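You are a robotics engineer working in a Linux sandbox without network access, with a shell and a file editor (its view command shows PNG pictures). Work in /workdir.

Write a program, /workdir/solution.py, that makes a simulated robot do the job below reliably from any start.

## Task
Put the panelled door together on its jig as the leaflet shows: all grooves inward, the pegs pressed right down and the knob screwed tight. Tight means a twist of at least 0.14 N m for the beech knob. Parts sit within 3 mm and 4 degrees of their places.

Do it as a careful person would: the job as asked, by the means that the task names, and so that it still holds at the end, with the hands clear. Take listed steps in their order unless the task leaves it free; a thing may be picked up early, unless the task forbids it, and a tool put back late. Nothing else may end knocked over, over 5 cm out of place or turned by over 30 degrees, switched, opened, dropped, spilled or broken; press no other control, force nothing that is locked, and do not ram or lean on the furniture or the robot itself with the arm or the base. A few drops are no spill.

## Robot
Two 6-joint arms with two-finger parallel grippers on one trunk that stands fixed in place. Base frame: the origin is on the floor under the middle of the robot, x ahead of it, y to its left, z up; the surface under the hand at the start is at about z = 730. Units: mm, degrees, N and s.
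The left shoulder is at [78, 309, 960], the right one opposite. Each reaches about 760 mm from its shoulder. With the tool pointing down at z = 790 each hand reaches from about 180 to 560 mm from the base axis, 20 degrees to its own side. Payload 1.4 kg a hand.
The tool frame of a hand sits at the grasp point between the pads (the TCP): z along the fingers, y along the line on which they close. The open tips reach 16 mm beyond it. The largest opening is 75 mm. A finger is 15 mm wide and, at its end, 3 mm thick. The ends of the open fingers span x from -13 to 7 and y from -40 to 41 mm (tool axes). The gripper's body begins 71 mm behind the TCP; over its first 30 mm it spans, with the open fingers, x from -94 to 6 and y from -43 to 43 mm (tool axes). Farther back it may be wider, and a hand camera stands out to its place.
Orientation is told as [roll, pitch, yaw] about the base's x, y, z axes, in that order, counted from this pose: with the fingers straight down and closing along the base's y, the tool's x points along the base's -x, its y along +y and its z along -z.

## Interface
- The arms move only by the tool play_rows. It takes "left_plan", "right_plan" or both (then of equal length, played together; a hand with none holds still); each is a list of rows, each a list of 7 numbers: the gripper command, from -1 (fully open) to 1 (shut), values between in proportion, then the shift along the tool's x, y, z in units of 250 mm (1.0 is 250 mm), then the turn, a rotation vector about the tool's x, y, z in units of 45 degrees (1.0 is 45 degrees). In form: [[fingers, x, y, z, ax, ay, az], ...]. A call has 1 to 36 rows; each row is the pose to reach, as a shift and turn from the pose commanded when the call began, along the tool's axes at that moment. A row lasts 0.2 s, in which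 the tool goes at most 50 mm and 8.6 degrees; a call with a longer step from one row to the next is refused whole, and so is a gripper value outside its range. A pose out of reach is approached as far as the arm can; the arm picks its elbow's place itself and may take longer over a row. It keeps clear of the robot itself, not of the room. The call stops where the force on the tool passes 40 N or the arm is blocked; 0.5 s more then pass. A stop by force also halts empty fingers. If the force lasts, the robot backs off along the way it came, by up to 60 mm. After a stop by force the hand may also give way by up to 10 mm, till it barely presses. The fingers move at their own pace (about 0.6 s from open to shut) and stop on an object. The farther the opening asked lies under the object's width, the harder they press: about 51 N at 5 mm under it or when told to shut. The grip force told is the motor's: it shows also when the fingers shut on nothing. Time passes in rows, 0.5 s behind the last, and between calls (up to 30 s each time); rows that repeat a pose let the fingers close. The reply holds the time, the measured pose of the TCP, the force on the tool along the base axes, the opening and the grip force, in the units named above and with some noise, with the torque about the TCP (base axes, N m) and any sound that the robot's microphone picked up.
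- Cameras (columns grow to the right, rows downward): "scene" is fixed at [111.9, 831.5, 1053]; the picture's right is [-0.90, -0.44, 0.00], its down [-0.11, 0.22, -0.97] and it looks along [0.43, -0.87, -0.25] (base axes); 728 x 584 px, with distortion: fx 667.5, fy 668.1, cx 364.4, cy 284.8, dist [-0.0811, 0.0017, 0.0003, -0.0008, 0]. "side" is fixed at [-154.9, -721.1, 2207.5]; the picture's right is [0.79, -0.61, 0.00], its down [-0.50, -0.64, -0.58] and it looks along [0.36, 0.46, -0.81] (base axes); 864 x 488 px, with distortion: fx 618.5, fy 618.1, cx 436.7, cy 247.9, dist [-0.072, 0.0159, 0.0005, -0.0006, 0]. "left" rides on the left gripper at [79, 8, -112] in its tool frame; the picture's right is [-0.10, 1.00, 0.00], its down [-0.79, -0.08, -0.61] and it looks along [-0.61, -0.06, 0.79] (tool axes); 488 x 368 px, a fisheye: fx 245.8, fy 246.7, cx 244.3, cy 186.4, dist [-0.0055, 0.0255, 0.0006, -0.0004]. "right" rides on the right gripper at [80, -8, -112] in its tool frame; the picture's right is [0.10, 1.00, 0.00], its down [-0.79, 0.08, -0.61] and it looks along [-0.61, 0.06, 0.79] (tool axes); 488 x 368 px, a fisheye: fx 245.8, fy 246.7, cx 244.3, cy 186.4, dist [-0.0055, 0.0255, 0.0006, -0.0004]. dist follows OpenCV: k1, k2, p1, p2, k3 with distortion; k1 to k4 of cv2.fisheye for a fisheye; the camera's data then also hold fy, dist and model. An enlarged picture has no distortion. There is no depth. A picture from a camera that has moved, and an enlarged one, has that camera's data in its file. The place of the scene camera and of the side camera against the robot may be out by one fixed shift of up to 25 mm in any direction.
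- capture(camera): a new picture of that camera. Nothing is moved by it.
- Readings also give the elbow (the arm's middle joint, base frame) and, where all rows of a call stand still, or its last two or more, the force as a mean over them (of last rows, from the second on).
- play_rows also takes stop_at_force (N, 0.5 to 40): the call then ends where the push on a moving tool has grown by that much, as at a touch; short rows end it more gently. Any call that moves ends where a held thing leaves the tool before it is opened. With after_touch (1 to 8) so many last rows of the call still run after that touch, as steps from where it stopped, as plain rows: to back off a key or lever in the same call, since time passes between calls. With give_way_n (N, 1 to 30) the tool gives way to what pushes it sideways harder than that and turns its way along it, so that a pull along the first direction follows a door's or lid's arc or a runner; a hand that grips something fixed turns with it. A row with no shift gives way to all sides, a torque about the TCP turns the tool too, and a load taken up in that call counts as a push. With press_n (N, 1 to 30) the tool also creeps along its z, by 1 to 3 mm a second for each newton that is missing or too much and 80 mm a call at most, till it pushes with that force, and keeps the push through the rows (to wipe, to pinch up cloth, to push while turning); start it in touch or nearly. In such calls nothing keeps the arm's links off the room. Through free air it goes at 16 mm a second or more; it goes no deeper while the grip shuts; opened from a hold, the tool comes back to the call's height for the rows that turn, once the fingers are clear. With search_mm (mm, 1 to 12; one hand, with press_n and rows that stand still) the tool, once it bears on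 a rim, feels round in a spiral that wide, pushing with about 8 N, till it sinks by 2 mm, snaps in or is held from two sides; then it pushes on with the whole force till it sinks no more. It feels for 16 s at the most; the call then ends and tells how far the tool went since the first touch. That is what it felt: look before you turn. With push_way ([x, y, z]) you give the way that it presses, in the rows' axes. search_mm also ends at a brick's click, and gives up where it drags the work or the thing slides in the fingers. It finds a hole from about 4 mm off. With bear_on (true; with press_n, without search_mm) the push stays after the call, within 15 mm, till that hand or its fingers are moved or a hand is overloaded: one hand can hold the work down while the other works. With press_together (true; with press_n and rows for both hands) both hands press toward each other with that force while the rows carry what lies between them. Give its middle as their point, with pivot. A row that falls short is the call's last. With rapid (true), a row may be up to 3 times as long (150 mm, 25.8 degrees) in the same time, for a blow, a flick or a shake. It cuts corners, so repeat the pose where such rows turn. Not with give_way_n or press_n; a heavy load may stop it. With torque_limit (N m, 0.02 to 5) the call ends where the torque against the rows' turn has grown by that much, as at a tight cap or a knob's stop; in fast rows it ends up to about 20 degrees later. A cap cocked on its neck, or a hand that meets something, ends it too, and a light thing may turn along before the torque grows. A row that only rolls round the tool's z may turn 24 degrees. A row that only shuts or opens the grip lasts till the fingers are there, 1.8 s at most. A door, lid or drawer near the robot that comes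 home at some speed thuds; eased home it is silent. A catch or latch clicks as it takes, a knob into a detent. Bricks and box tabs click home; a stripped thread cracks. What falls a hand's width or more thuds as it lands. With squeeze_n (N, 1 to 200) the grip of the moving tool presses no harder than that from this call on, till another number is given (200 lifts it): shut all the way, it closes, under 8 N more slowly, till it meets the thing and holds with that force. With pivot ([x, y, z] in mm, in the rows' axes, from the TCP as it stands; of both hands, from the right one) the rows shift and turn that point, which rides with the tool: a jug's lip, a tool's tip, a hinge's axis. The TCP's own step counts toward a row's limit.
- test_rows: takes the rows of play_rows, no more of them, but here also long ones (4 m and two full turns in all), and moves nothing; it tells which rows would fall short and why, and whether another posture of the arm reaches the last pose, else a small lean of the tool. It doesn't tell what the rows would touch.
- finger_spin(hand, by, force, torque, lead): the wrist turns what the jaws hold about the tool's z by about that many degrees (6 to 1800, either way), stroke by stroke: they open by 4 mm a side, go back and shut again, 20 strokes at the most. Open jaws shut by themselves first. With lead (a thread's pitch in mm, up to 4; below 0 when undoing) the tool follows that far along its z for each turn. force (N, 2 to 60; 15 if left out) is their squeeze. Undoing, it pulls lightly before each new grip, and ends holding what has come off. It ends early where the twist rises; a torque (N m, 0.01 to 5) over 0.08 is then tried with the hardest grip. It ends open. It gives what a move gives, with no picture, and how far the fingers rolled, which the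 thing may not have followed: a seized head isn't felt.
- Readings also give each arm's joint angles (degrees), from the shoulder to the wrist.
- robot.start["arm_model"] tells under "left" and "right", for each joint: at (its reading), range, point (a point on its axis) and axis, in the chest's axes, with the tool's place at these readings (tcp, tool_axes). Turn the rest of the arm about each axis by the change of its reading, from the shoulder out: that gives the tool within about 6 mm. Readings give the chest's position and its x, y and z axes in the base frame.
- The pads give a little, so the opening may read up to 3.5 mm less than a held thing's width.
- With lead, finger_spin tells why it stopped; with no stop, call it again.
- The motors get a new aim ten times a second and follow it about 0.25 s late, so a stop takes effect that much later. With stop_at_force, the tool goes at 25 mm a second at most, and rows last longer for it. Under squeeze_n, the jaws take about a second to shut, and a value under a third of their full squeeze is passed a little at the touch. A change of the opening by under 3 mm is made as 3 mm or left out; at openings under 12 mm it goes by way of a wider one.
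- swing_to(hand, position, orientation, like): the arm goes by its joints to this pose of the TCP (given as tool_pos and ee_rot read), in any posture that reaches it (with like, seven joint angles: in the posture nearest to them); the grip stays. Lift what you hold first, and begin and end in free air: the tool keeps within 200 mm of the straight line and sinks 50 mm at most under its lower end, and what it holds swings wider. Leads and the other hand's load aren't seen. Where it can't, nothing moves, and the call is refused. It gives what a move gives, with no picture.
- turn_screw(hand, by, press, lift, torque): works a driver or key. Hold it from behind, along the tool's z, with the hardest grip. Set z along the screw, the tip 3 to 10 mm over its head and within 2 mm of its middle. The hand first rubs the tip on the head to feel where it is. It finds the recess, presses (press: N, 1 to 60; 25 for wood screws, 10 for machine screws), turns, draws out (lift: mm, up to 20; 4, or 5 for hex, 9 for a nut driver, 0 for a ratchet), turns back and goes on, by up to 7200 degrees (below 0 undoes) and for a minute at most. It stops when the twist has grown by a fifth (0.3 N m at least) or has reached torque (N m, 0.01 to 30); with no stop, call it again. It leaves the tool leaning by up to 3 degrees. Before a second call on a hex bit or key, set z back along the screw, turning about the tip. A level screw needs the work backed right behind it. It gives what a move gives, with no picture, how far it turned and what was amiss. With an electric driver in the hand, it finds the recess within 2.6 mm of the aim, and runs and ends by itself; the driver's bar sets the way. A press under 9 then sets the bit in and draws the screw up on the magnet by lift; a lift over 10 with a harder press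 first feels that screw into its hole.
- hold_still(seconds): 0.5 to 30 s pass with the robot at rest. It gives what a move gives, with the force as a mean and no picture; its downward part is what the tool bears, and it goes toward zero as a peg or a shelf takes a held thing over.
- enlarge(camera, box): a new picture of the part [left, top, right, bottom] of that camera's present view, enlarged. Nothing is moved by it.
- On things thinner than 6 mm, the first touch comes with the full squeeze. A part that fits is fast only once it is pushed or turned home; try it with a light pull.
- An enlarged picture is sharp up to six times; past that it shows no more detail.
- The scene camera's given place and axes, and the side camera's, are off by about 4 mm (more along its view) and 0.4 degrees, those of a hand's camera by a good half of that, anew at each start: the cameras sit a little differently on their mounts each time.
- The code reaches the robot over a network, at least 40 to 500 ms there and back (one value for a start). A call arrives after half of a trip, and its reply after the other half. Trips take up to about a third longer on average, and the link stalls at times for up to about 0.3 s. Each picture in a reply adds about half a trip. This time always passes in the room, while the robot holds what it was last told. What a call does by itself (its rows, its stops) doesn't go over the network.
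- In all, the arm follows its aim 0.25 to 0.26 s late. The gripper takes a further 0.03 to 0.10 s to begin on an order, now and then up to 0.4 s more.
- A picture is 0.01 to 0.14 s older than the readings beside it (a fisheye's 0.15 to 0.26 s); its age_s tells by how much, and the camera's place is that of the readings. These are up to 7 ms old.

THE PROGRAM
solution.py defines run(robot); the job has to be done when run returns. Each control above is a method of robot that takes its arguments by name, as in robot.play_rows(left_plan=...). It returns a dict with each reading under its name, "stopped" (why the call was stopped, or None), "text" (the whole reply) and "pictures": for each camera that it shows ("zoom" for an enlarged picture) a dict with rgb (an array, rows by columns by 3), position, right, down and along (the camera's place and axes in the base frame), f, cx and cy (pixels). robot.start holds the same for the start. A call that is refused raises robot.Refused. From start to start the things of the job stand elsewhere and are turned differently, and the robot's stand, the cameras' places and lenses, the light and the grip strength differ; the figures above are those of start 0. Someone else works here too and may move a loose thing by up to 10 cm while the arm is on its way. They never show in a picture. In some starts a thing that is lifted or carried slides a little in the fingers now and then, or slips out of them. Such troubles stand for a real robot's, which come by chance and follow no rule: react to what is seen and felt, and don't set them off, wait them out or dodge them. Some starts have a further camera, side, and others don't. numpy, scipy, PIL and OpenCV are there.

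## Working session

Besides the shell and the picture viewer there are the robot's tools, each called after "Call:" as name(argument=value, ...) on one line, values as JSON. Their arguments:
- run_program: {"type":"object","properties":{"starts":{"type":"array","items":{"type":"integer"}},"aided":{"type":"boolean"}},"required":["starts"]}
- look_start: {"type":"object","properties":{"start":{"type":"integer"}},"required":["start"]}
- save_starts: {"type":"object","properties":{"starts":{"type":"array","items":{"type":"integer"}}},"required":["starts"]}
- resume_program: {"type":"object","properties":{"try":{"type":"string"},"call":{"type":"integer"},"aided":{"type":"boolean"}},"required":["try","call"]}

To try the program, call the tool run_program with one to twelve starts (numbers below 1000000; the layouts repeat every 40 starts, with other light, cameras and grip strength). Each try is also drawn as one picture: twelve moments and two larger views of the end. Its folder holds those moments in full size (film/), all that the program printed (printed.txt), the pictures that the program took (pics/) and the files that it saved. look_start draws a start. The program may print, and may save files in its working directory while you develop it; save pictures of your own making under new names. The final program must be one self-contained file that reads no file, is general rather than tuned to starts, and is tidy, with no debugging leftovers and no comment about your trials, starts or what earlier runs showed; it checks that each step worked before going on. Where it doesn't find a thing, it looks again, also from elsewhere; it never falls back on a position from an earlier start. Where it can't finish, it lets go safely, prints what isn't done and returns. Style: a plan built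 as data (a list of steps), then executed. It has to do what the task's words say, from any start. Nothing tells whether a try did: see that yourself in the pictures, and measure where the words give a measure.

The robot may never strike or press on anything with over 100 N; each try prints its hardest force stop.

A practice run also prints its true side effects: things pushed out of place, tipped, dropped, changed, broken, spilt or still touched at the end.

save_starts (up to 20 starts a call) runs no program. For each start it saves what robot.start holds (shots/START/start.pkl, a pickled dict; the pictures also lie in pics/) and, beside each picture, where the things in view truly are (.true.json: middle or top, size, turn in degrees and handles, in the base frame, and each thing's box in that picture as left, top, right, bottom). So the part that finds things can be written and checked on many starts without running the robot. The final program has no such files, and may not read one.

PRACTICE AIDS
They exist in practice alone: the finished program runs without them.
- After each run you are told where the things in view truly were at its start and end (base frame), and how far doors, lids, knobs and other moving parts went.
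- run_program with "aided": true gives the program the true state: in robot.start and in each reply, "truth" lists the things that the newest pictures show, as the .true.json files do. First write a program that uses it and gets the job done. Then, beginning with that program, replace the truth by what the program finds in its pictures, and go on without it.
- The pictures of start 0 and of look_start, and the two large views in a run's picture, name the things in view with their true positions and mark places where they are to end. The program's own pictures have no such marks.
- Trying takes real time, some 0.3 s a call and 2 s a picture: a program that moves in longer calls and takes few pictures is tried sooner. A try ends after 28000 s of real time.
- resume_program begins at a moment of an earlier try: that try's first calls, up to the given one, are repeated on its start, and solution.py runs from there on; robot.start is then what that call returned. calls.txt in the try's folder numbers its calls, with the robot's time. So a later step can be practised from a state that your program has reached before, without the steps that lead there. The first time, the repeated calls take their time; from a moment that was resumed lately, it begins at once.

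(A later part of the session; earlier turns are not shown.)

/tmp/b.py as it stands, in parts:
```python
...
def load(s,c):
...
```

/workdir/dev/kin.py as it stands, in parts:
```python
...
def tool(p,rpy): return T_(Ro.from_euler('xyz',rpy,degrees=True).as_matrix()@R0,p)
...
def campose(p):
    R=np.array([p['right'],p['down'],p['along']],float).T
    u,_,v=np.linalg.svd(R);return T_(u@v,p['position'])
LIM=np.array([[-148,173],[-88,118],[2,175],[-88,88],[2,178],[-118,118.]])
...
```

View /tmp/s1.png

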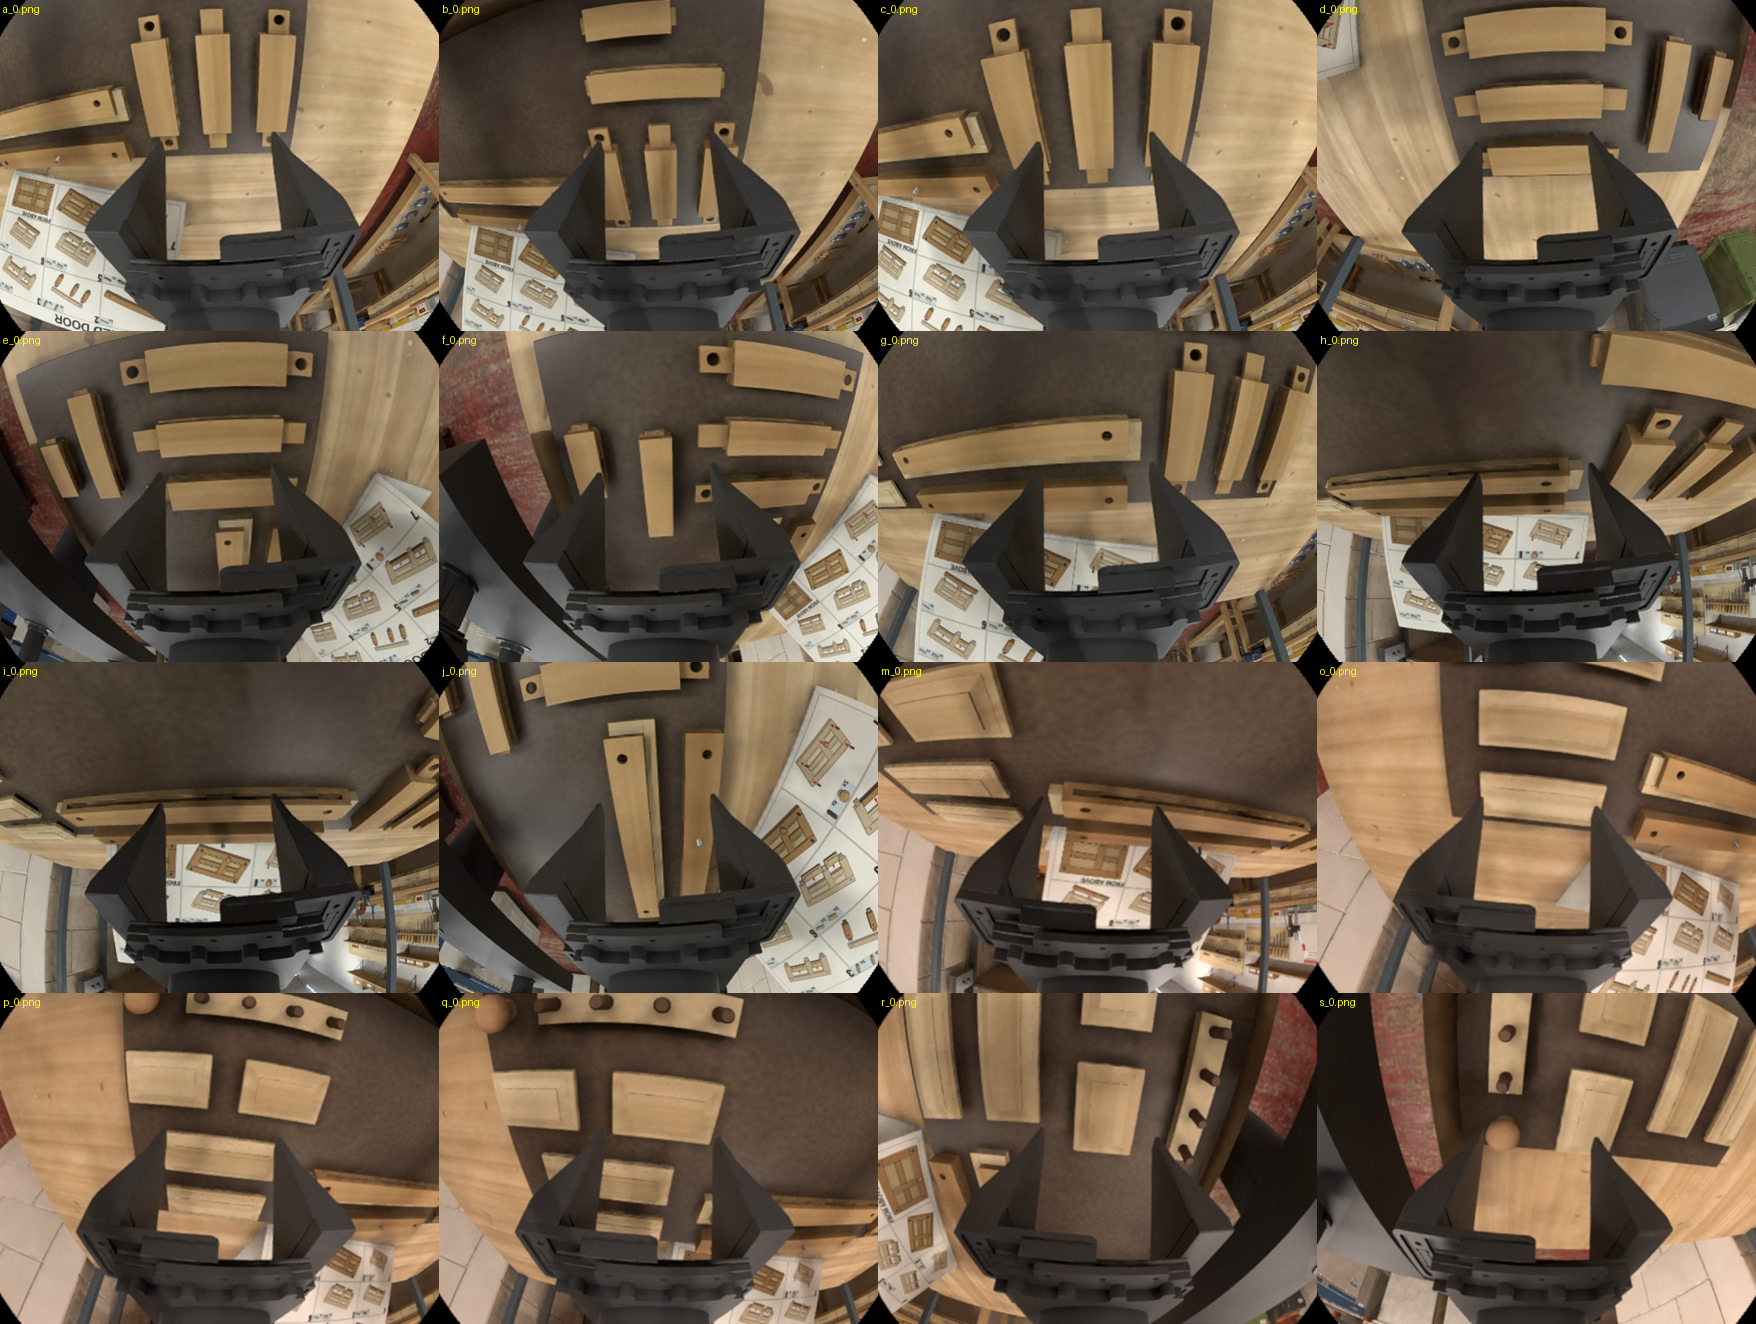

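```bash
mkdir -p /workdir/dev/src; cd /workdir/dev/src
cat > 1_geometry.py <<'E'
"""Assemble the panelled door on its jig.

All places are told in the frame of the jig board: origin in the middle of its top, x toward the
fence, z up; units are mm, degrees and N. The hand cameras fit models of the parts to the edges in
their pictures. One Kalman filter keeps the parts' poses and the arms' errors together, so every
look also calibrates the arm that took it. PLAN, at the end, lists the leaflet's steps.
"""
import itertools
import math

import cv2
import numpy as np

# ------------------------------------------------------------------ geometry and kinematics

RAD = math.pi / 180
TOOL_DOWN = np.diag([-1.0, 1.0, -1.0, 1.0])
JOINT_LIMITS = np.array([[-148, 173], [-88, 118], [2, 175], [-88, 88], [2, 178], [-118, 118]], float)
JOINT_HOME = np.array([0, 0, 90, 90, 90, 0], float)


def pose(place=(0, 0, 0), turn=(0, 0, 0)):
    """The 4 x 4 pose with this place and rotation vector."""
    T = np.eye(4)
    T[:3, :3] = cv2.Rodrigues(np.asarray(turn, float) * RAD)[0]
    T[:3, 3] = place
    return T


def flat(x, y, yaw=0.0, z=0.0):
    return pose((x, y, z), (0, 0, yaw))


def inv(T):
    out = np.eye(4)
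    out[:3, :3] = T[:3, :3].T
    out[:3, 3] = -T[:3, :3].T @ T[:3, 3]
    return out


def apply(T, points):
    return np.asarray(points, float) @ T[:3, :3].T + T[:3, 3]


def moved(T, x=0.0, y=0.0, z=0.0):
    out = T.copy()
    out[:3, 3] += (x, y, z)
    return out


def turn_of(T):
    return cv2.Rodrigues(np.ascontiguousarray(T[:3, :3]))[0].ravel() / RAD


def yaw_of(T):
    return math.atan2(T[1, 0] - T[0, 1], T[0, 0] + T[1, 1]) / RAD


def tilt_of(T):
    return math.acos(np.clip(T[2, 2], -1, 1)) / RAD


def wrap(angle, period=360.0):
    return (angle + period / 2) % period - period / 2


def unit(v):
    return v / (np.linalg.norm(v, axis=-1, keepdims=True) + 1e-12)


def adjoint(T):
    """Maps a small motion of frame T in its own axes (mm, degrees) to a twist about the origin."""
    R = T[:3, :3]
    out = np.zeros((6, 6))
    out[:3, :3] = R
    out[:3, 3:] = np.cross(T[:3, 3], R.T).T * RAD
    out[3:, 3:] = R * RAD
    return out


def from_reading(place, angles):
    roll, pitch, yaw = angles
    return flat(place[0], place[1], yaw, place[2]) @ pose(turn=(0, pitch, 0)) @ pose(turn=(roll, 0, 0)) @ TOOL_DOWN


def to_reading(T):
    R = T @ TOOL_DOWN
    angles = math.atan2(R[2, 1], R[2, 2]), -math.asin(R[2, 0]), math.atan2(R[1, 0], R[0, 0])
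    return T[:3, 3].tolist(), [a / RAD for a in angles]


def chain(side, q):
    """Tool pose, joint points and joint axes of an arm (side 1 is the left one) in the base frame."""
    points = np.array([[60, 0, 960], [80, 0, 960], [80, 0, 1224], [325, 0, 1284], [325, 0, 1210], [325, 0, 1210]], float)
    axes = np.array([[0, 0, -side], [0, 1, 0], [0, 1, 0], [0, 1, 0], [side, 0, 0], [0, 0, side]], float)
    T = pose((0, 300 * side, 0))
    for i in range(6):
        step = pose(turn=axes[i] * (q[i] - JOINT_HOME[i]))
        step[:3, 3] = points[i] - step[:3, :3] @ points[i]
        points[i], axes[i] = apply(T, points[i]), T[:3, :3] @ axes[i]
        T = T @ step
    return T @ moved(TOOL_DOWN, 281, 0, 1043.7), points, axes


def forward(side, q):
    return chain(side, q)[0]


def inverse(side, T):
    """Joint angles for a tool pose in the base frame, or None beyond the arm's length."""
    x, z = T[:3, 0], T[:3, 2]
    wrist = T[:3, 3] - 166.3 * z - 44 * x - (60, 300 * side, 960)
    swing = math.atan2(wrist[1], wrist[0])
    out = np.array([math.cos(swing), math.sin(swing), 0])
    across = np.array([-out[1], out[0], 0])
    lean, pitch = math.asin(max(-1, min(1, z @ across))), math.atan2(-(z @ out), -z[2])
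    r, h = math.hypot(wrist[0], wrist[1]) + 74 * math.sin(pitch) - 20, wrist[2] + 74 * math.cos(pitch)
    upper, fore = 264, math.hypot(245, 60)
    cosine = (r * r + h * h - upper ** 2 - fore ** 2) / (2 * upper * fore)
    if abs(cosine) > 1:
        return None
    bend = math.acos(cosine)
    shoulder = math.atan2(r, h) - math.atan2(fore * math.sin(bend), upper + fore * math.cos(bend))
    elbow = bend + math.atan2(60, 245)
    x0 = -out * math.cos(pitch) + (0, 0, math.sin(pitch))
    y0 = (across - z * math.sin(lean)) / math.cos(lean)
    roll = math.atan2(x @ y0, x @ x0)
    return np.array([-side * swing, shoulder, elbow, pitch - shoulder - elbow + math.pi,
                     math.pi / 2 + side * lean, -side * roll]) / RAD

E
cat > 2_shapes.py <<'E'

# ------------------------------------------------------------------ the parts and the gripper

DARK, SIDE, TOP, UNSURE = 0, 1, 2, -9    # how light a face looks


def ring(radius, z, count=16, x=0.0, y=0.0):
    a = np.arange(count) * 2 * math.pi / count
    return np.c_[x + radius * np.cos(a), y + radius * np.sin(a), np.full(count, float(z))]


class Shape:
    """A union of boxes (x0, x1, y0, y1, z0, z1, tone of the sides, tone of the top), long along x.

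    Holes are (x, y, z, radius). A turned part also has a profile of (radius, z) and a tone.
    """

    def __init__(self, boxes, holes=(), profile=(), tone=TOP, period=180, step=4.0):
        table = np.array(boxes, float)
        self.boxes, self.tones = table[:, :6].reshape(-1, 3, 2), table[:, 6:].astype(int)
        self.bounds = np.stack([self.boxes[:, :, 0].min(0), self.boxes[:, :, 1].max(0)], 1)
        self.length, self.width, self.height = self.bounds[:, 1] - self.bounds[:, 0]
        self.holes, self.tone, self.period, self.round = holes, tone, period, bool(profile)
        self.skin = np.concatenate([ring(r, z, 48) for r, z in profile]) if profile else None
        self.edges, self.edge_ways = self.sample_edges(step)

    def contains(self, points):
        p = points[:, None, :]
        return ((p > self.boxes[:, :, 0]) & (p < self.boxes[:, :, 1])).all(2).any(1)

    def sample_edges(self, step):
        """Points on the outer edges of the union, with the direction of each edge."""
        points, ways = [], []
        for box, axis in itertools.product(self.boxes, range(3)):
            a, b = (axis + 1) % 3, (axis + 2) % 3
            count = max(1, int((box[axis, 1] - box[axis, 0]) / step))
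            for i, j in itertools.product((0, 1), repeat=2):
                p = np.zeros((count, 3))
                p[:, axis] = np.linspace(*box[axis], 2 * count + 1)[1::2]
                p[:, a], p[:, b] = box[a, i], box[b, j]
                around = [0.1 * (s * np.eye(3)[a] + t * np.eye(3)[b]) for s in (-1, 1) for t in (-1, 1)]
                p = p[sum(self.contains(p + d).astype(int) for d in around) == 1]
                points.append(p)
                ways.append(np.tile(np.eye(3)[axis], (len(p), 1)))
        return np.concatenate(points), np.concatenate(ways)


def block(x, y, z0, z1, side=SIDE, top=TOP):
    """A box; a single number for x or y is a half width."""
    x, y = ((-v, v) if np.isscalar(v) else sorted(v) for v in (x, y))
    return (*x, *y, z0, z1, side, top)


def grooved(length, width, core, top=19.7):
    return [block(length, width, 0, 6.4, top=UNSURE), block(length, core, 6.4, 13.5, UNSURE), block(length, width, 13.5, top)]


def stile(groove_side):
    boxes = grooved(160, 19, (12 * groove_side, -19 * groove_side), 20)
    boxes += [block((150.5 * end, 160 * end), 19, 6.4, 13.5) for end in (-1, 1)]
    if groove_side < 0:
        boxes.append(block((STUD - 3, STUD + 3), 3, 20, 32, UNSURE, UNSURE))
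    return Shape(boxes, [(x, 3 * groove_side, 20, 5.2) for x in (-PEG_Y, PEG_Y)], period=360)


def muntin(length):
    return Shape(grooved(length, 14.85, 8.3, 19.5) + [block(length + 5, 8.3, 7.8, 12.35)], step=3)


def panel(length):
    return Shape([block(length - 6.2, 21.6, 0, 7.8, UNSURE), block(length, 27.73, 7.8, 12.4),
                  block(length - 12, 16, 12.4, 18, TOP)])


STUD, PEG_Y, SHOULDER, TENON_END = 26.0, 138.0, 62.0, 89.7
PEG_RACK = [(-128, -205 - 38 * i) for i in range(4)]
SHAPES = {
    "board": Shape([block(173, 400, -20, 0, TOP, DARK)], step=10),
    "jig": Shape([block((89, 100), 174, 0, 11.8), block((55, 89), (160.7, 174), 0, 11.8),
                  block((55, 89), (-160.7, -174), 0, 11.8), block((-142, -114), (-333.3, -191), 0, 14.4)]),
    "hinge stile": stile(1),
    "knob stile": stile(-1),
    "end rail": Shape(grooved(61.85, 19.95, (-19.95, 13)) + [block(TENON_END, (-9.6, 13.6), 7.8, 12.35)],
                      [(x, 2, 12.35, 5.9) for x in (-78.1, 78.1)], period=360),
    "middle rail": Shape(grooved(61.85, 17.9, 11) + [block(TENON_END, 11.6, 7.8, 12.35)]),
    "long muntin": muntin(63.7),
    "short muntin": muntin(37.7),
    "long panel": panel(68.63),
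    "short panel": panel(42.66),
    "peg": Shape([block(5, 5, 0, 34, UNSURE, UNSURE)], profile=[(3.3, 0), (4.9, 3), (4.9, 31), (3.3, 34)], tone=DARK),
    "knob": Shape([block(15, 15, 0, 30, UNSURE, UNSURE)],
                  profile=[(10, 0), (10, 4), (15, 15), (15, 22), (12.5, 26.5), (8, 29), (2, 30)]),
}

# Cross-sections of a finger from its tip back: tool z, the span in tool x, the thickness.
FINGER = np.array([[16, -2, 7, 2.5], [8, -10, 7, 4.5], [0, -18, 7, 6], [-19, -35, 7, 10.5],
                   [-35, -55, 7, 17], [-45, -90, 8, 25], [-52, -94, 8, 28], [-60, -94, 8, 28]])
TIP = 16.0
# The two outlines of an open finger that meet at its tip, as the hand's camera sees them.
FINGER_OUTLINES = [((-4, 37.5, 13), (-24, 37.5, -7)), ((7, 40.5, 13), (7, 45, -7))]


def finger_corners(gap, sign):
    """The four corners of each cross-section of one finger, in the tool frame."""
    return np.array([[(x, sign * (gap / 2 + y), z) for x in (back, front) for y in (0, thick)]
                     for z, back, front, thick in FINGER])

E
cat > 3_vision.py <<'E'

# ------------------------------------------------------------------ pictures

class View:
    """One picture with its lens, and the part of it that the hand's own gripper leaves free."""

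    def __init__(self, picture):
        self.rgb = picture["rgb"]
        self.size = np.array(self.rgb.shape[1::-1])
        self.f = np.array([picture["f"], picture.get("fy", picture["f"])])
        self.centre = np.array([picture["cx"], picture["cy"]])
        self.fisheye = picture.get("model") == "fisheye"
        self.dist = np.array(picture.get("dist", [0, 0, 0, 0]), float)
        u, _, v = np.linalg.svd(np.array([picture["right"], picture["down"], picture["along"]], float).T)
        self.given = pose(picture["position"])
        self.given[:3, :3] = u @ v
        self.wood = self.rgb.astype(np.float32) @ np.float32([0.9, 0.3, -0.45])
        self.free = np.ones(self.rgb.shape[:2], np.uint8)

    def bend(self, angle):
        a2, k = angle * angle, self.dist
        return 1 + a2 * (k[0] + a2 * (k[1] + a2 * (k[2] + a2 * k[3])))

    def project(self, points):
        if self.fisheye:
            r = np.hypot(points[:, 0], points[:, 1]) + 1e-9
            angle = np.arctan2(r, points[:, 2])
            scale = angle * self.bend(angle) / r
        else:
            scale = 1 / np.maximum(points[:, 2], 1.0)
            scale *= 1 + self.dist[0] * np.minimum((points[:, :2] ** 2).sum(1) * scale ** 2, 1.5)
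        return points[:, :2] * scale[:, None] * self.f + self.centre

    def rays(self, pixels):
        u = (pixels - self.centre) / self.f
        if not self.fisheye:
            return unit(np.c_[u, np.ones(len(u))])
        angle = r = np.hypot(*u.T) + 1e-9
        for _ in range(5):
            angle = r / self.bend(angle)
        return np.c_[u * (np.sin(angle) / r)[:, None], np.cos(angle)]

    def shows(self, points, margin=4, masked=True):
        """Pixels of points in the camera's frame, and which of them are in sight."""
        px = self.project(points)
        ok = (points[:, 2] > 0.42 * np.linalg.norm(points, axis=1)) & ((px > margin) & (px < self.size - 1 - margin)).all(1)
        if masked:
            ok[ok] = self.free[px[ok, 1].round().astype(int), px[ok, 0].round().astype(int)] > 0
        return px, ok

    def hide_gripper(self, mount, gap):
        slabs = [np.r_[a, b] for sign in (-1, 1) for c in [finger_corners(gap, sign)] for a, b in zip(c, c[1:])]
        slabs += [np.array(list(itertools.product((-94, 8), (y, y + 25), (-46, -100)))) for y in (-50, -25, 0, 25)]
        for corners in slabs:
            hull = cv2.convexHull(self.project(apply(inv(mount), corners)).clip(-5000, 5000).round().astype(np.int32))
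            cv2.fillConvexPoly(self.free, hull, 0)
        self.free = cv2.erode(self.free, np.ones((3, 3), np.uint8), iterations=int(2 + self.f[0] / 130))

    def sample(self, image, pixels):
        p = pixels.astype(np.float32)
        return cv2.remap(image, p[..., 0], p[..., 1], cv2.INTER_CUBIC, borderMode=cv2.BORDER_REPLICATE)

    def edge_profiles(self, pixels, normals, reach):
        """Steps along each normal, and how much lighter the picture gets across each step."""
        steps = np.arange(-reach - 1.25, reach + 1.3, 0.5)
        along = np.c_[normals[:, 1], -normals[:, 0]]
        line = pixels[:, None] + steps[:, None] * normals[:, None]
        level = sum(self.sample(self.wood, line + k * along[:, None]) for k in (-1.3, 0, 1.3)) / 3
        return (steps[3:] + steps[:-3]) / 2, level[:, 3:] - level[:, :-3]

    def plan_view(self, camera, xs, ys, z):
        """The picture laid on a level plane (rows along x), NaN where it is out of sight."""
        x, y = np.meshgrid(xs, ys, indexing="ij")
        px, ok = self.shows(apply(inv(camera), np.c_[x.ravel(), y.ravel(), np.full(x.size, z)]))
        image = self.sample(self.wood, px.clip(-1e4, 1e4).reshape(*x.shape, 2))
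        return np.where(ok.reshape(x.shape), image, np.nan)


def box_hits(boxes, origin, ways):
    """For each ray and box the distance to it (inf for a miss) and the axis of the face that is hit."""
    t = (boxes - origin[:, None]) / np.where(np.abs(ways) < 1e-9, 1e-9, ways)[:, None, :, None]
    near, far = np.minimum(t[..., 0], t[..., 1]), np.maximum(t[..., 0], t[..., 1]).min(2)
    enter = near.max(2)
    return np.where((enter < far) & (enter > 0), enter, np.inf), near.argmax(2)


def cast(things, origin, ways, skip=None):
    """Distance, tone and index of what each ray meets first; beyond the board lies the light table."""
    depth, tone, which = np.full(len(ways), np.inf), np.full(len(ways), TOP), np.full(len(ways), -1)
    for k, thing in enumerate(things):
        if k == skip:
            continue
        back = inv(thing.pose())
        start, local = apply(back, origin), ways @ back[:3, :3].T
        i = np.nonzero(box_hits(thing.shape.bounds[None], start, local)[0][:, 0] < depth)[0]
        reach, axis = box_hits(thing.shape.boxes, start, local[i])
        box, row = reach.argmin(1), np.arange(len(i))
        nearer = reach[row, box] < depth[i]
        i, box, row = i[nearer], box[nearer], row[nearer]
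        depth[i], which[i] = reach[row, box], k
        tone[i] = thing.shape.tones[box, (axis[row, box] == 2).astype(int)]
    return depth, tone, which


class Edges:
    """Edge points of one body in one view, with picture normals that point from dark to light."""

    def __init__(self, view, body, points, normals, sharp):
        self.view, self.body, self.points, self.normals, self.sharp = view, body, points, normals, sharp
        self.found = self.strength = None

    def linearise(self, camera):
        """Pixels, their change along the normals for a twist of the body, and pixels per mm."""
        world = apply(self.body.pose(), self.points)
        local = apply(inv(camera), world)
        px = self.view.project(local)
        slope = np.stack([((self.view.project(local + 0.01 * axis) - px) * self.normals).sum(1) / 0.01
                          for axis in camera[:3, :3]], 1)
        return px, np.c_[slope, np.cross(world, slope)], np.linalg.norm(slope, axis=1)

    def search(self, camera, reach):
        px = self.view.project(apply(inv(camera) @ self.body.pose(), self.points))
        steps, rise = self.view.edge_profiles(px, self.normals, reach)
        k = (rise * np.exp(-0.4 * (steps / reach) ** 2))[:, 1:-1].argmax(1) + 1
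        before, peak, after = (rise[np.arange(len(k)), k + d] for d in (-1, 0, 1))
        offset = 0.25 * (before - after) / np.minimum(before - 2 * peak + after, -1e-6)
        self.found = (px * self.normals).sum(1) + steps[k] + offset.clip(-0.5, 0.5)
        self.strength = np.where(np.abs(offset) < 0.5, peak, 0)


def picture_normals(view, local, ways):
    along = unit(view.project(local + 0.1 * ways) - view.project(local))
    return np.c_[-along[:, 1], along[:, 0]]


def box_edges(view, camera, things, wanted):
    """The edges of the wanted things that the camera should see between two clear tones."""
    owner, points, local, normals, pixels = [], [], [], [], []
    for k, thing in enumerate(things):
        if thing in wanted and not thing.shape.round:
            T = inv(camera) @ thing.pose()
            seen = apply(T, thing.shape.edges)
            px, ok = view.shows(seen)
            owner.append(np.full(ok.sum(), k))
            points.append(thing.shape.edges[ok])
            local.append(seen[ok])
            pixels.append(px[ok])
            normals.append(picture_normals(view, seen[ok], thing.shape.edge_ways[ok] @ T[:3, :3].T))
    if not owner:
        return []
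    owner, points, local, normals, pixels = map(np.concatenate, (owner, points, local, normals, pixels))

    def beside(i, offset):
        return cast(things, camera[:3, 3], view.rays(pixels[i] + offset * normals[i]) @ camera[:3, :3].T)

    distance = np.linalg.norm(local, axis=1)
    (depth0, tone0, _), (depth1, tone1, _) = beside(slice(None), -0.04), beside(slice(None), 0.04)
    on_edge = np.minimum(np.abs(depth0 - distance), np.abs(depth1 - distance)) < 1.2
    i = np.nonzero(on_edge & (tone0 != tone1) & (np.minimum(tone0, tone1) >= 0))[0]
    i = i[(beside(i, -2.5)[1] == tone0[i]) & (beside(i, 2.5)[1] == tone1[i])]
    normals *= np.sign(tone1 - tone0)[:, None]
    sharp = np.minimum(tone0, tone1) == DARK
    return [Edges(view, things[k], points[j], normals[j], sharp[j]) for k in np.unique(owner[i]) for j in [i[owner[i] == k]]]


def marked_edges(view, camera, things, body, points, ways, outward, tone, skip=None, masked=True):
    """Outline points of something of this tone that show against the opposite tone."""
    T = inv(camera) @ body.pose()
    local = apply(T, points)
    px, ok = view.shows(local, masked=masked)
    normals = picture_normals(view, local, ways @ T[:3, :3].T)
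    normals *= np.sign(((view.project(local + 0.1 * outward @ T[:3, :3].T) - px) * normals).sum(1))[:, None]
    for offset in (0.3, 3.0):
        depth, behind, _ = cast(things, camera[:3, 3], view.rays(px + offset * normals) @ camera[:3, :3].T, skip)
        ok &= (behind == TOP - tone) & (depth > np.linalg.norm(local, axis=1) - 1.5 * offset - 1)
    return [Edges(view, body, points[ok], normals[ok] * (1 if tone == DARK else -1), ok[ok])] if ok.any() else []


def round_outline(shape, eye):
    """Points, directions and outward normals of the outline of a turned part seen from eye."""
    axis = unit(np.array([0, 0, shape.height / 2]) - eye)
    a = unit(np.cross(axis, (0.6, 0.8, 0.01)))
    rays = shape.skin - eye
    plane = np.c_[rays @ a, rays @ np.cross(axis, a)] / (rays @ axis)[:, None]
    loop = shape.skin[cv2.convexHull((plane * 1000).astype(np.float32), returnPoints=False).ravel()]
    ways = np.roll(loop, -1, 0) - loop
    run = np.r_[0, np.cumsum(np.linalg.norm(ways, axis=1))]
    at = np.arange(0, run[-1], 2.0)
    k = np.searchsorted(run, at, "right") - 1
    points = loop[k] + unit(ways[k]) * (at - run[k])[:, None]
    outward = unit(np.cross(ways[k], points - eye))
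    return points, unit(ways[k]), outward * np.sign((outward * (points - loop.mean(0))).sum(1))[:, None]


def expected_edges(view, camera, things, wanted):
    edges = box_edges(view, camera, things, wanted)
    for k, thing in enumerate(things):
        if thing in wanted and thing.shape.round:
            outline = round_outline(thing.shape, apply(inv(thing.pose()), camera[:3, 3]))
            edges += marked_edges(view, camera, things, thing, *outline, thing.shape.tone, skip=k)
        elif thing in wanted and thing.shape.holes:
            points = np.concatenate([ring(r, z, 16, x, y) for x, y, z, r in thing.shape.holes])
            outward = np.tile(ring(1, 0), (len(thing.shape.holes), 1))
            edges += marked_edges(view, camera, things, thing, points, np.cross((0, 0, 1), outward), outward, DARK)
    return edges


def finger_edges(view, camera, things, hand):
    points, ways, outward = [], [], []
    for sign, (line, out) in itertools.product((-1, 1), zip(FINGER_OUTLINES, (-1, 1))):
        ends = np.array(line, float) * (1, sign, 1)
        points.append(np.linspace(*ends, 8))
        ways.append(np.tile(unit(ends[1] - ends[0]), (8, 1)))
        outward.append(np.tile((0, sign * out, 0), (8, 1)))
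    return marked_edges(view, camera, things, hand, *map(np.concatenate, (points, ways, outward)), DARK, masked=False)

E
cd /workdir; python3 - <<'E'
import pickle,numpy as np
from PIL import Image
lg=pickle.load(open('runs/009_start1/log.pkl','rb'))
print([(e['tag'],list(e)) for e in lg][:12])
E
ls runs/009_start1
```

```text
[('side', ['tag', 'read', 'pics']), ('front', ['tag', 'read', 'pics']), ('frontshut', ['tag', 'read', 'pics']), ('back', ['tag', 'read', 'pics']), ('h-1', ['tag', 'read', 'pics']), ('h-0.5', ['tag', 'read', 'pics']), ('h0', ['tag', 'read', 'pics']), ('h0.5', ['tag', 'read', 'pics']), ('h0.8', ['tag', 'read', 'pics']), ('h1', ['tag', 'read', 'pics'])]
calls.txt
film
film.png
log.pkl
pics
printed.txt
solution.py
```

```bash
cd /workdir; cat > dev/build.sh <<'E'
#!/bin/sh
cd /workdir/dev; cat src/[0-9]*.py > core.py
E
chmod +x dev/build.sh; dev/build.sh; cat > /tmp/t1.py <<'E'
import sys;sys.path.insert(0,'/workdir/dev')
from core import *
import pickle,kin
from PIL import Image
rng=np.random.default_rng(0)
for side,h in((1,'left'),(-1,'right')):
    q=np.array([20,30,80,70,80,40.])+rng.normal(0,10,6);T=forward(side,q);print(np.abs(T-kin.fk(h,q)).max(),np.abs(inverse(side,T)-q).max(),np.abs(from_reading(*to_reading(T))-T).max(),np.abs(kin.tool(*to_reading(T))-T).max())
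print({k:len(s.edges) for k,s in SHAPES.items()})
lg=pickle.load(open('runs/009_start1/log.pkl','rb'));ims=[]
for e in lg:
    if e['tag'] in('h-1','h0','h0.8'):
        r=e['read'];tool=from_reading(r['left_tool_pos'],r['left_ee_rot'])
        for p in e['pics'][:2]:
            v=View(p);M=inv(tool)@v.given;v.hide_gripper(M,r['left_finger_gap']);im=v.rgb.copy()
            c=cv2.findContours(v.free,cv2.RETR_LIST,cv2.CHAIN_APPROX_NONE)[0];cv2.drawContours(im,c,-1,(0,255,0),1)
            if e['tag']=='h-1':
              for s in(-1,1):
                for l in FINGER_OUTLINES:
                    for u in v.project(apply(inv(M),np.linspace(*(np.array(l)*(1,s,1)),8))): cv2.circle(im,tuple(map(int,u.round())),1,(255,0,0),-1)
            o=np.zeros((488,488,3),np.uint8);o[:im.shape[0],:im.shape[1]]=im[:488,:488];ims.append(o)
Image.fromarray(np.vstack([np.hstack(ims[0::2]),np.hstack(ims[1::2])])).save('/tmp/o.png')
E
python3 /tmp/t1.py
```

```text
1.1368683772161603e-13 1.4210854715202004e-14 1.1102230246251565e-16 4.440892098500626e-16
2.2737367544323206e-13 4.263256414560601e-14 1.6653345369377348e-16 1.1102230246251565e-16
{'board': 464, 'jig': 612, 'hinge stile': 524, 'knob stile': 540, 'end rail': 374, 'middle rail': 496, 'long muntin': 444, 'short muntin': 308, 'long panel': 354, 'short panel': 250, 'peg': 48, 'knob': 84}
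```

View /tmp/o.png

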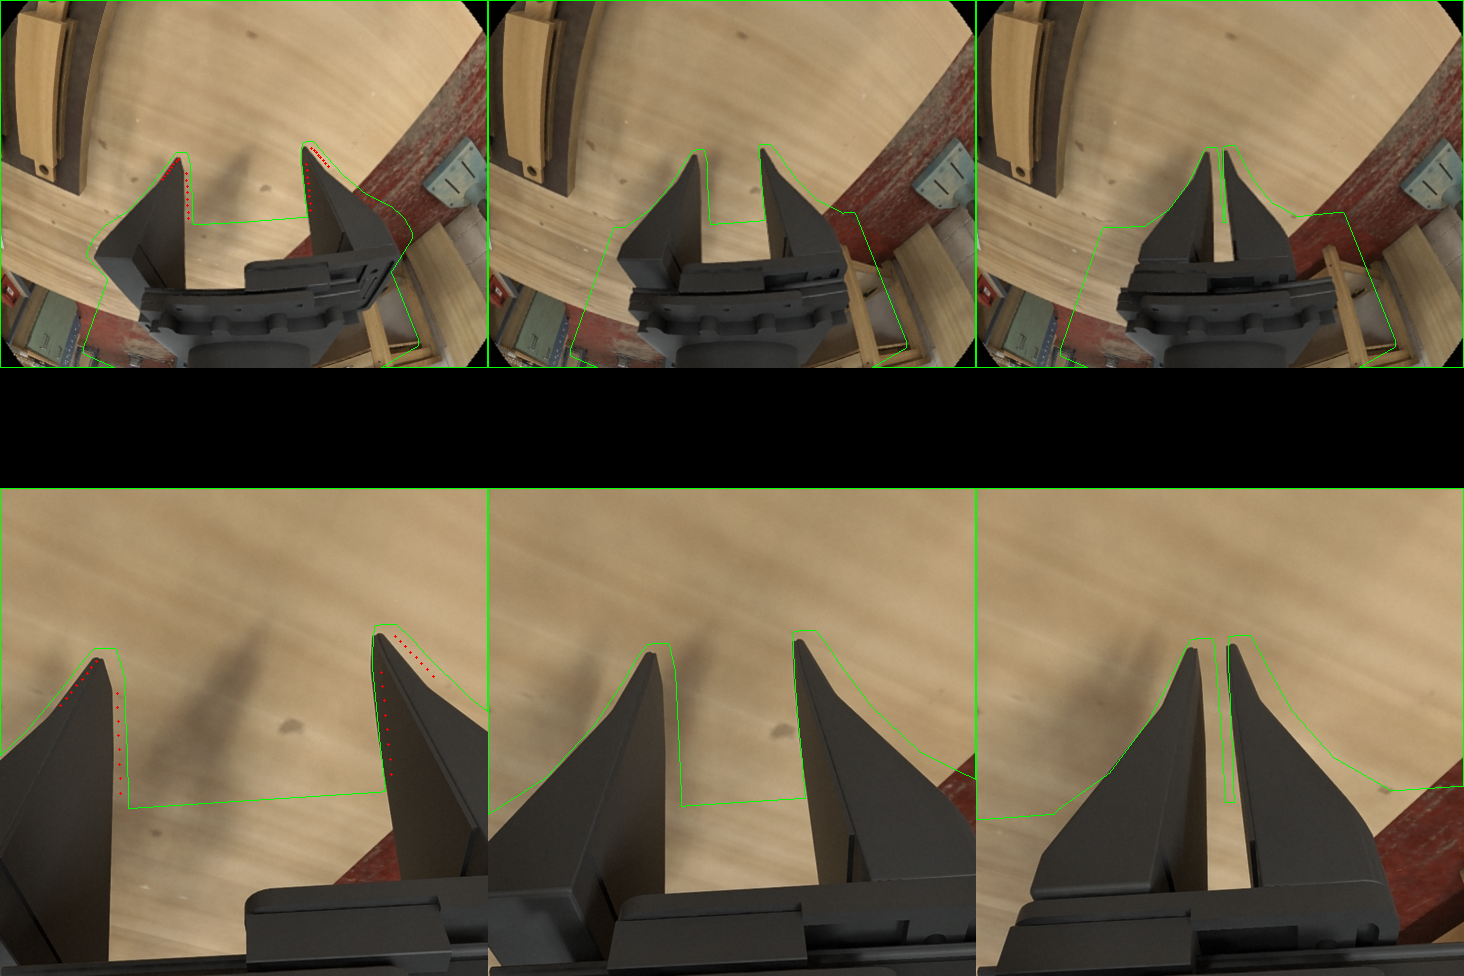

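```bash
cd /workdir; sed -i 's/itertools.product((-94, 8), (y, y + 25), (-46, -100)))) for y in (-50, -25, 0, 25)\]/itertools.product((-94, 8), (y, y + 23), (-59, -100)))) for y in (-46, -23, 0, 23)]/' dev/src/3_vision.py; dev/build.sh; cat > /tmp/t2.py <<'E'
import sys;sys.path.insert(0,'/workdir/dev')
from core import *
import core,pickle
from scipy.optimize import least_squares
np.set_printoptions(precision=2,suppress=True,linewidth=160)
class B:
    def pose(s): return np.eye(4)
D=[]
for s in range(40):
    st=pickle.load(open(f'shots/{s}/start.pkl','rb'))
    for h in('left','right'):
        v=View(st['pictures'][h]);M=inv(from_reading(st[h+'_tool_pos'],st[h+'_ee_rot']))@v.given;D.append([s,h,v,M,np.zeros(3)])
print([ (d[3][:3,3],turn_of(d[3])) for d in D[:6]])
L=np.array([37.5,37.5,40,44.])
def lines(L): return [((-4, L[0], 13), (-24, L[1], -7)), ((7, L[2], 13), (7, L[3], -4))]
def pts(L):
    return np.concatenate([np.linspace(*(np.array(l,float)*(1,s,1)),8) for s in(-1,1) for l in lines(L)])
for R in(9,6,4,3,2):
    core.FINGER_OUTLINES=lines(L);E=[]
    for s,h,v,M,x in D:
        C=moved(M,*x);e=finger_edges(v,C,[],B())[0];e.search(C,R);E.append(e)
    def res(L,d,e,x): return (d[2].project(apply(inv(moved(d[3],*x)),pts(L)))*e.normals).sum(1)-e.found
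    for it in range(4):
        n=4+3*len(D);H=np.zeros((n,n));b=np.zeros(n);Q=[]
        for k,(d,e) in enumerate(zip(D,E)):
            r=res(L,d,e,d[4]);J=np.stack([(res(L+u*.01,d,e,d[4])-r)/.01 for u in np.eye(4)]+[(res(L,d,e,d[4]+u*.01)-r)/.01 for u in np.eye(3)],1)
            w=np.clip(e.strength/25,0,1)**2/(1+(r/(R/(2+it)))**2)**2/.25;ix=np.r_[:4,4+3*k+np.arange(3)]
            H[np.ix_(ix,ix)]+=J.T@(J*w[:,None]);b[ix]+=J.T@(w*r);H[ix[4:],ix[4:]]+=.25;b[ix[4:]]+=.25*d[4]
            Q.append(((np.abs(r)<.5)&(e.strength>15)).reshape(4,8).mean(1).min())
        x=-np.linalg.solve(H,b);L=L+x[:4]
        for k,d in enumerate(D): d[4]=d[4]+x[4+3*k:7+3*k]
    X=np.array([d[4] for d in D]);Q=np.array(Q);g=Q>.6
    print(R,L,g.sum(),X[g].mean(0),X[g].std(0))
print(X[2],X[3],Q[2:4]);print(np.c_[X,Q][:24])
for h in(0,1): print(X[h::2][g[h::2]].mean(0))
print(np.mean([res(L,d,e,d[4]) for d,e,k in zip(D,E,g) if k],0).reshape(4,8))
E
python3 /tmp/t2.py
```

```text
[(array([  79.87,    7.75, -112.07]), array([-28.45, -31.31,  91.7 ])), (array([  80.3 ,   -8.22, -112.32]), array([-30.64, -27.66,  81.07])), (array([  78.82,    7.94, -112.15]), array([-28.5 , -31.46,  91.77])), (array([  78.91,   -7.58, -112.56]), array([-30.61, -27.74,  81.08])), (array([  79.3 ,    9.22, -112.08]), array([-28.43, -31.49,  91.76])), (array([  79.68,   -6.52, -112.5 ]), array([-30.57, -27.82,  81.01]))]
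9 [37.1  37.87 40.   43.07] 24 [-0.07 -0.52 -0.08] [1.97 1.55 2.19]
6 [37.08 37.87 39.97 43.05] 25 [-0.14 -0.01 -0.17] [2.06 1.47 2.32]
4 [37.09 37.88 39.97 43.06] 25 [-0.13 -0.01 -0.18] [2.07 1.47 2.28]
3 [37.09 37.89 39.99 43.08] 25 [-0.2  -0.07  0.04] [2.15 1.48 2.03]
2 [37.08 37.91 40.03 43.1 ] 25 [-0.17 -0.07  0.03] [2.15 1.48 1.97]
[-0.07  2.14 -1.47] [ 0.53 -1.45  1.01] [0.62 0.62]
[[ 0.07 -0.11 -0.15  0.5 ]
 [-0.2   2.05 -2.71  0.5 ]
 [-0.07  2.14 -1.47  0.62]
 [ 0.53 -1.45  1.01  0.62]
 [ 3.49  1.62 -1.34  0.38]
 [ 4.05 -3.55 -3.45  0.75]
 [-2.36  2.19 -1.52  0.  ]
 [-3.96  3.05  0.66  0.25]
 [ 0.09  0.88 -1.89  0.25]
 [-0.09 -1.45  0.04  0.38]
 [-0.39  0.87  0.55  0.75]
 [-2.72 -0.13  0.91  0.25]
 [ 2.54 -2.6  -0.01  0.75]
 [-2.27  0.65  2.89  0.62]
 [ 2.81 -0.17 -2.53  0.5 ]
 [ 0.05 -0.42  0.08  0.25]
 [-0.63 -1.02  1.62  0.  ]
 [-1.32 -1.34  2.08  0.5 ]
 [-0.97  1.28 -1.42  0.62]
 [-2.19 -0.6   0.49  0.5 ]
 [ 1.98 -1.02 -2.77  0.5 ]
 [-0.87  0.46 -4.54  0.38]
 [-0.68 -3.82  1.73  0.5 ]
 [ 1.61  2.1  -2.39  0.38]]
[-0.61  0.1   0.08]
[ 0.4  -0.29 -0.03]
[[ 0.3   0.21 -0.06 -0.1  -0.18 -0.18 -0.04  0.19]
 [ 0.13 -0.05 -0.01  0.    0.05 -0.07 -0.1  -0.03]
 [ 0.36 -0.02  0.02  0.01 -0.13 -0.08  0.01  0.13]
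 [ 0.13 -0.05 -0.05 -0.14 -0.09 -0.28 -0.09 -0.06]]
```

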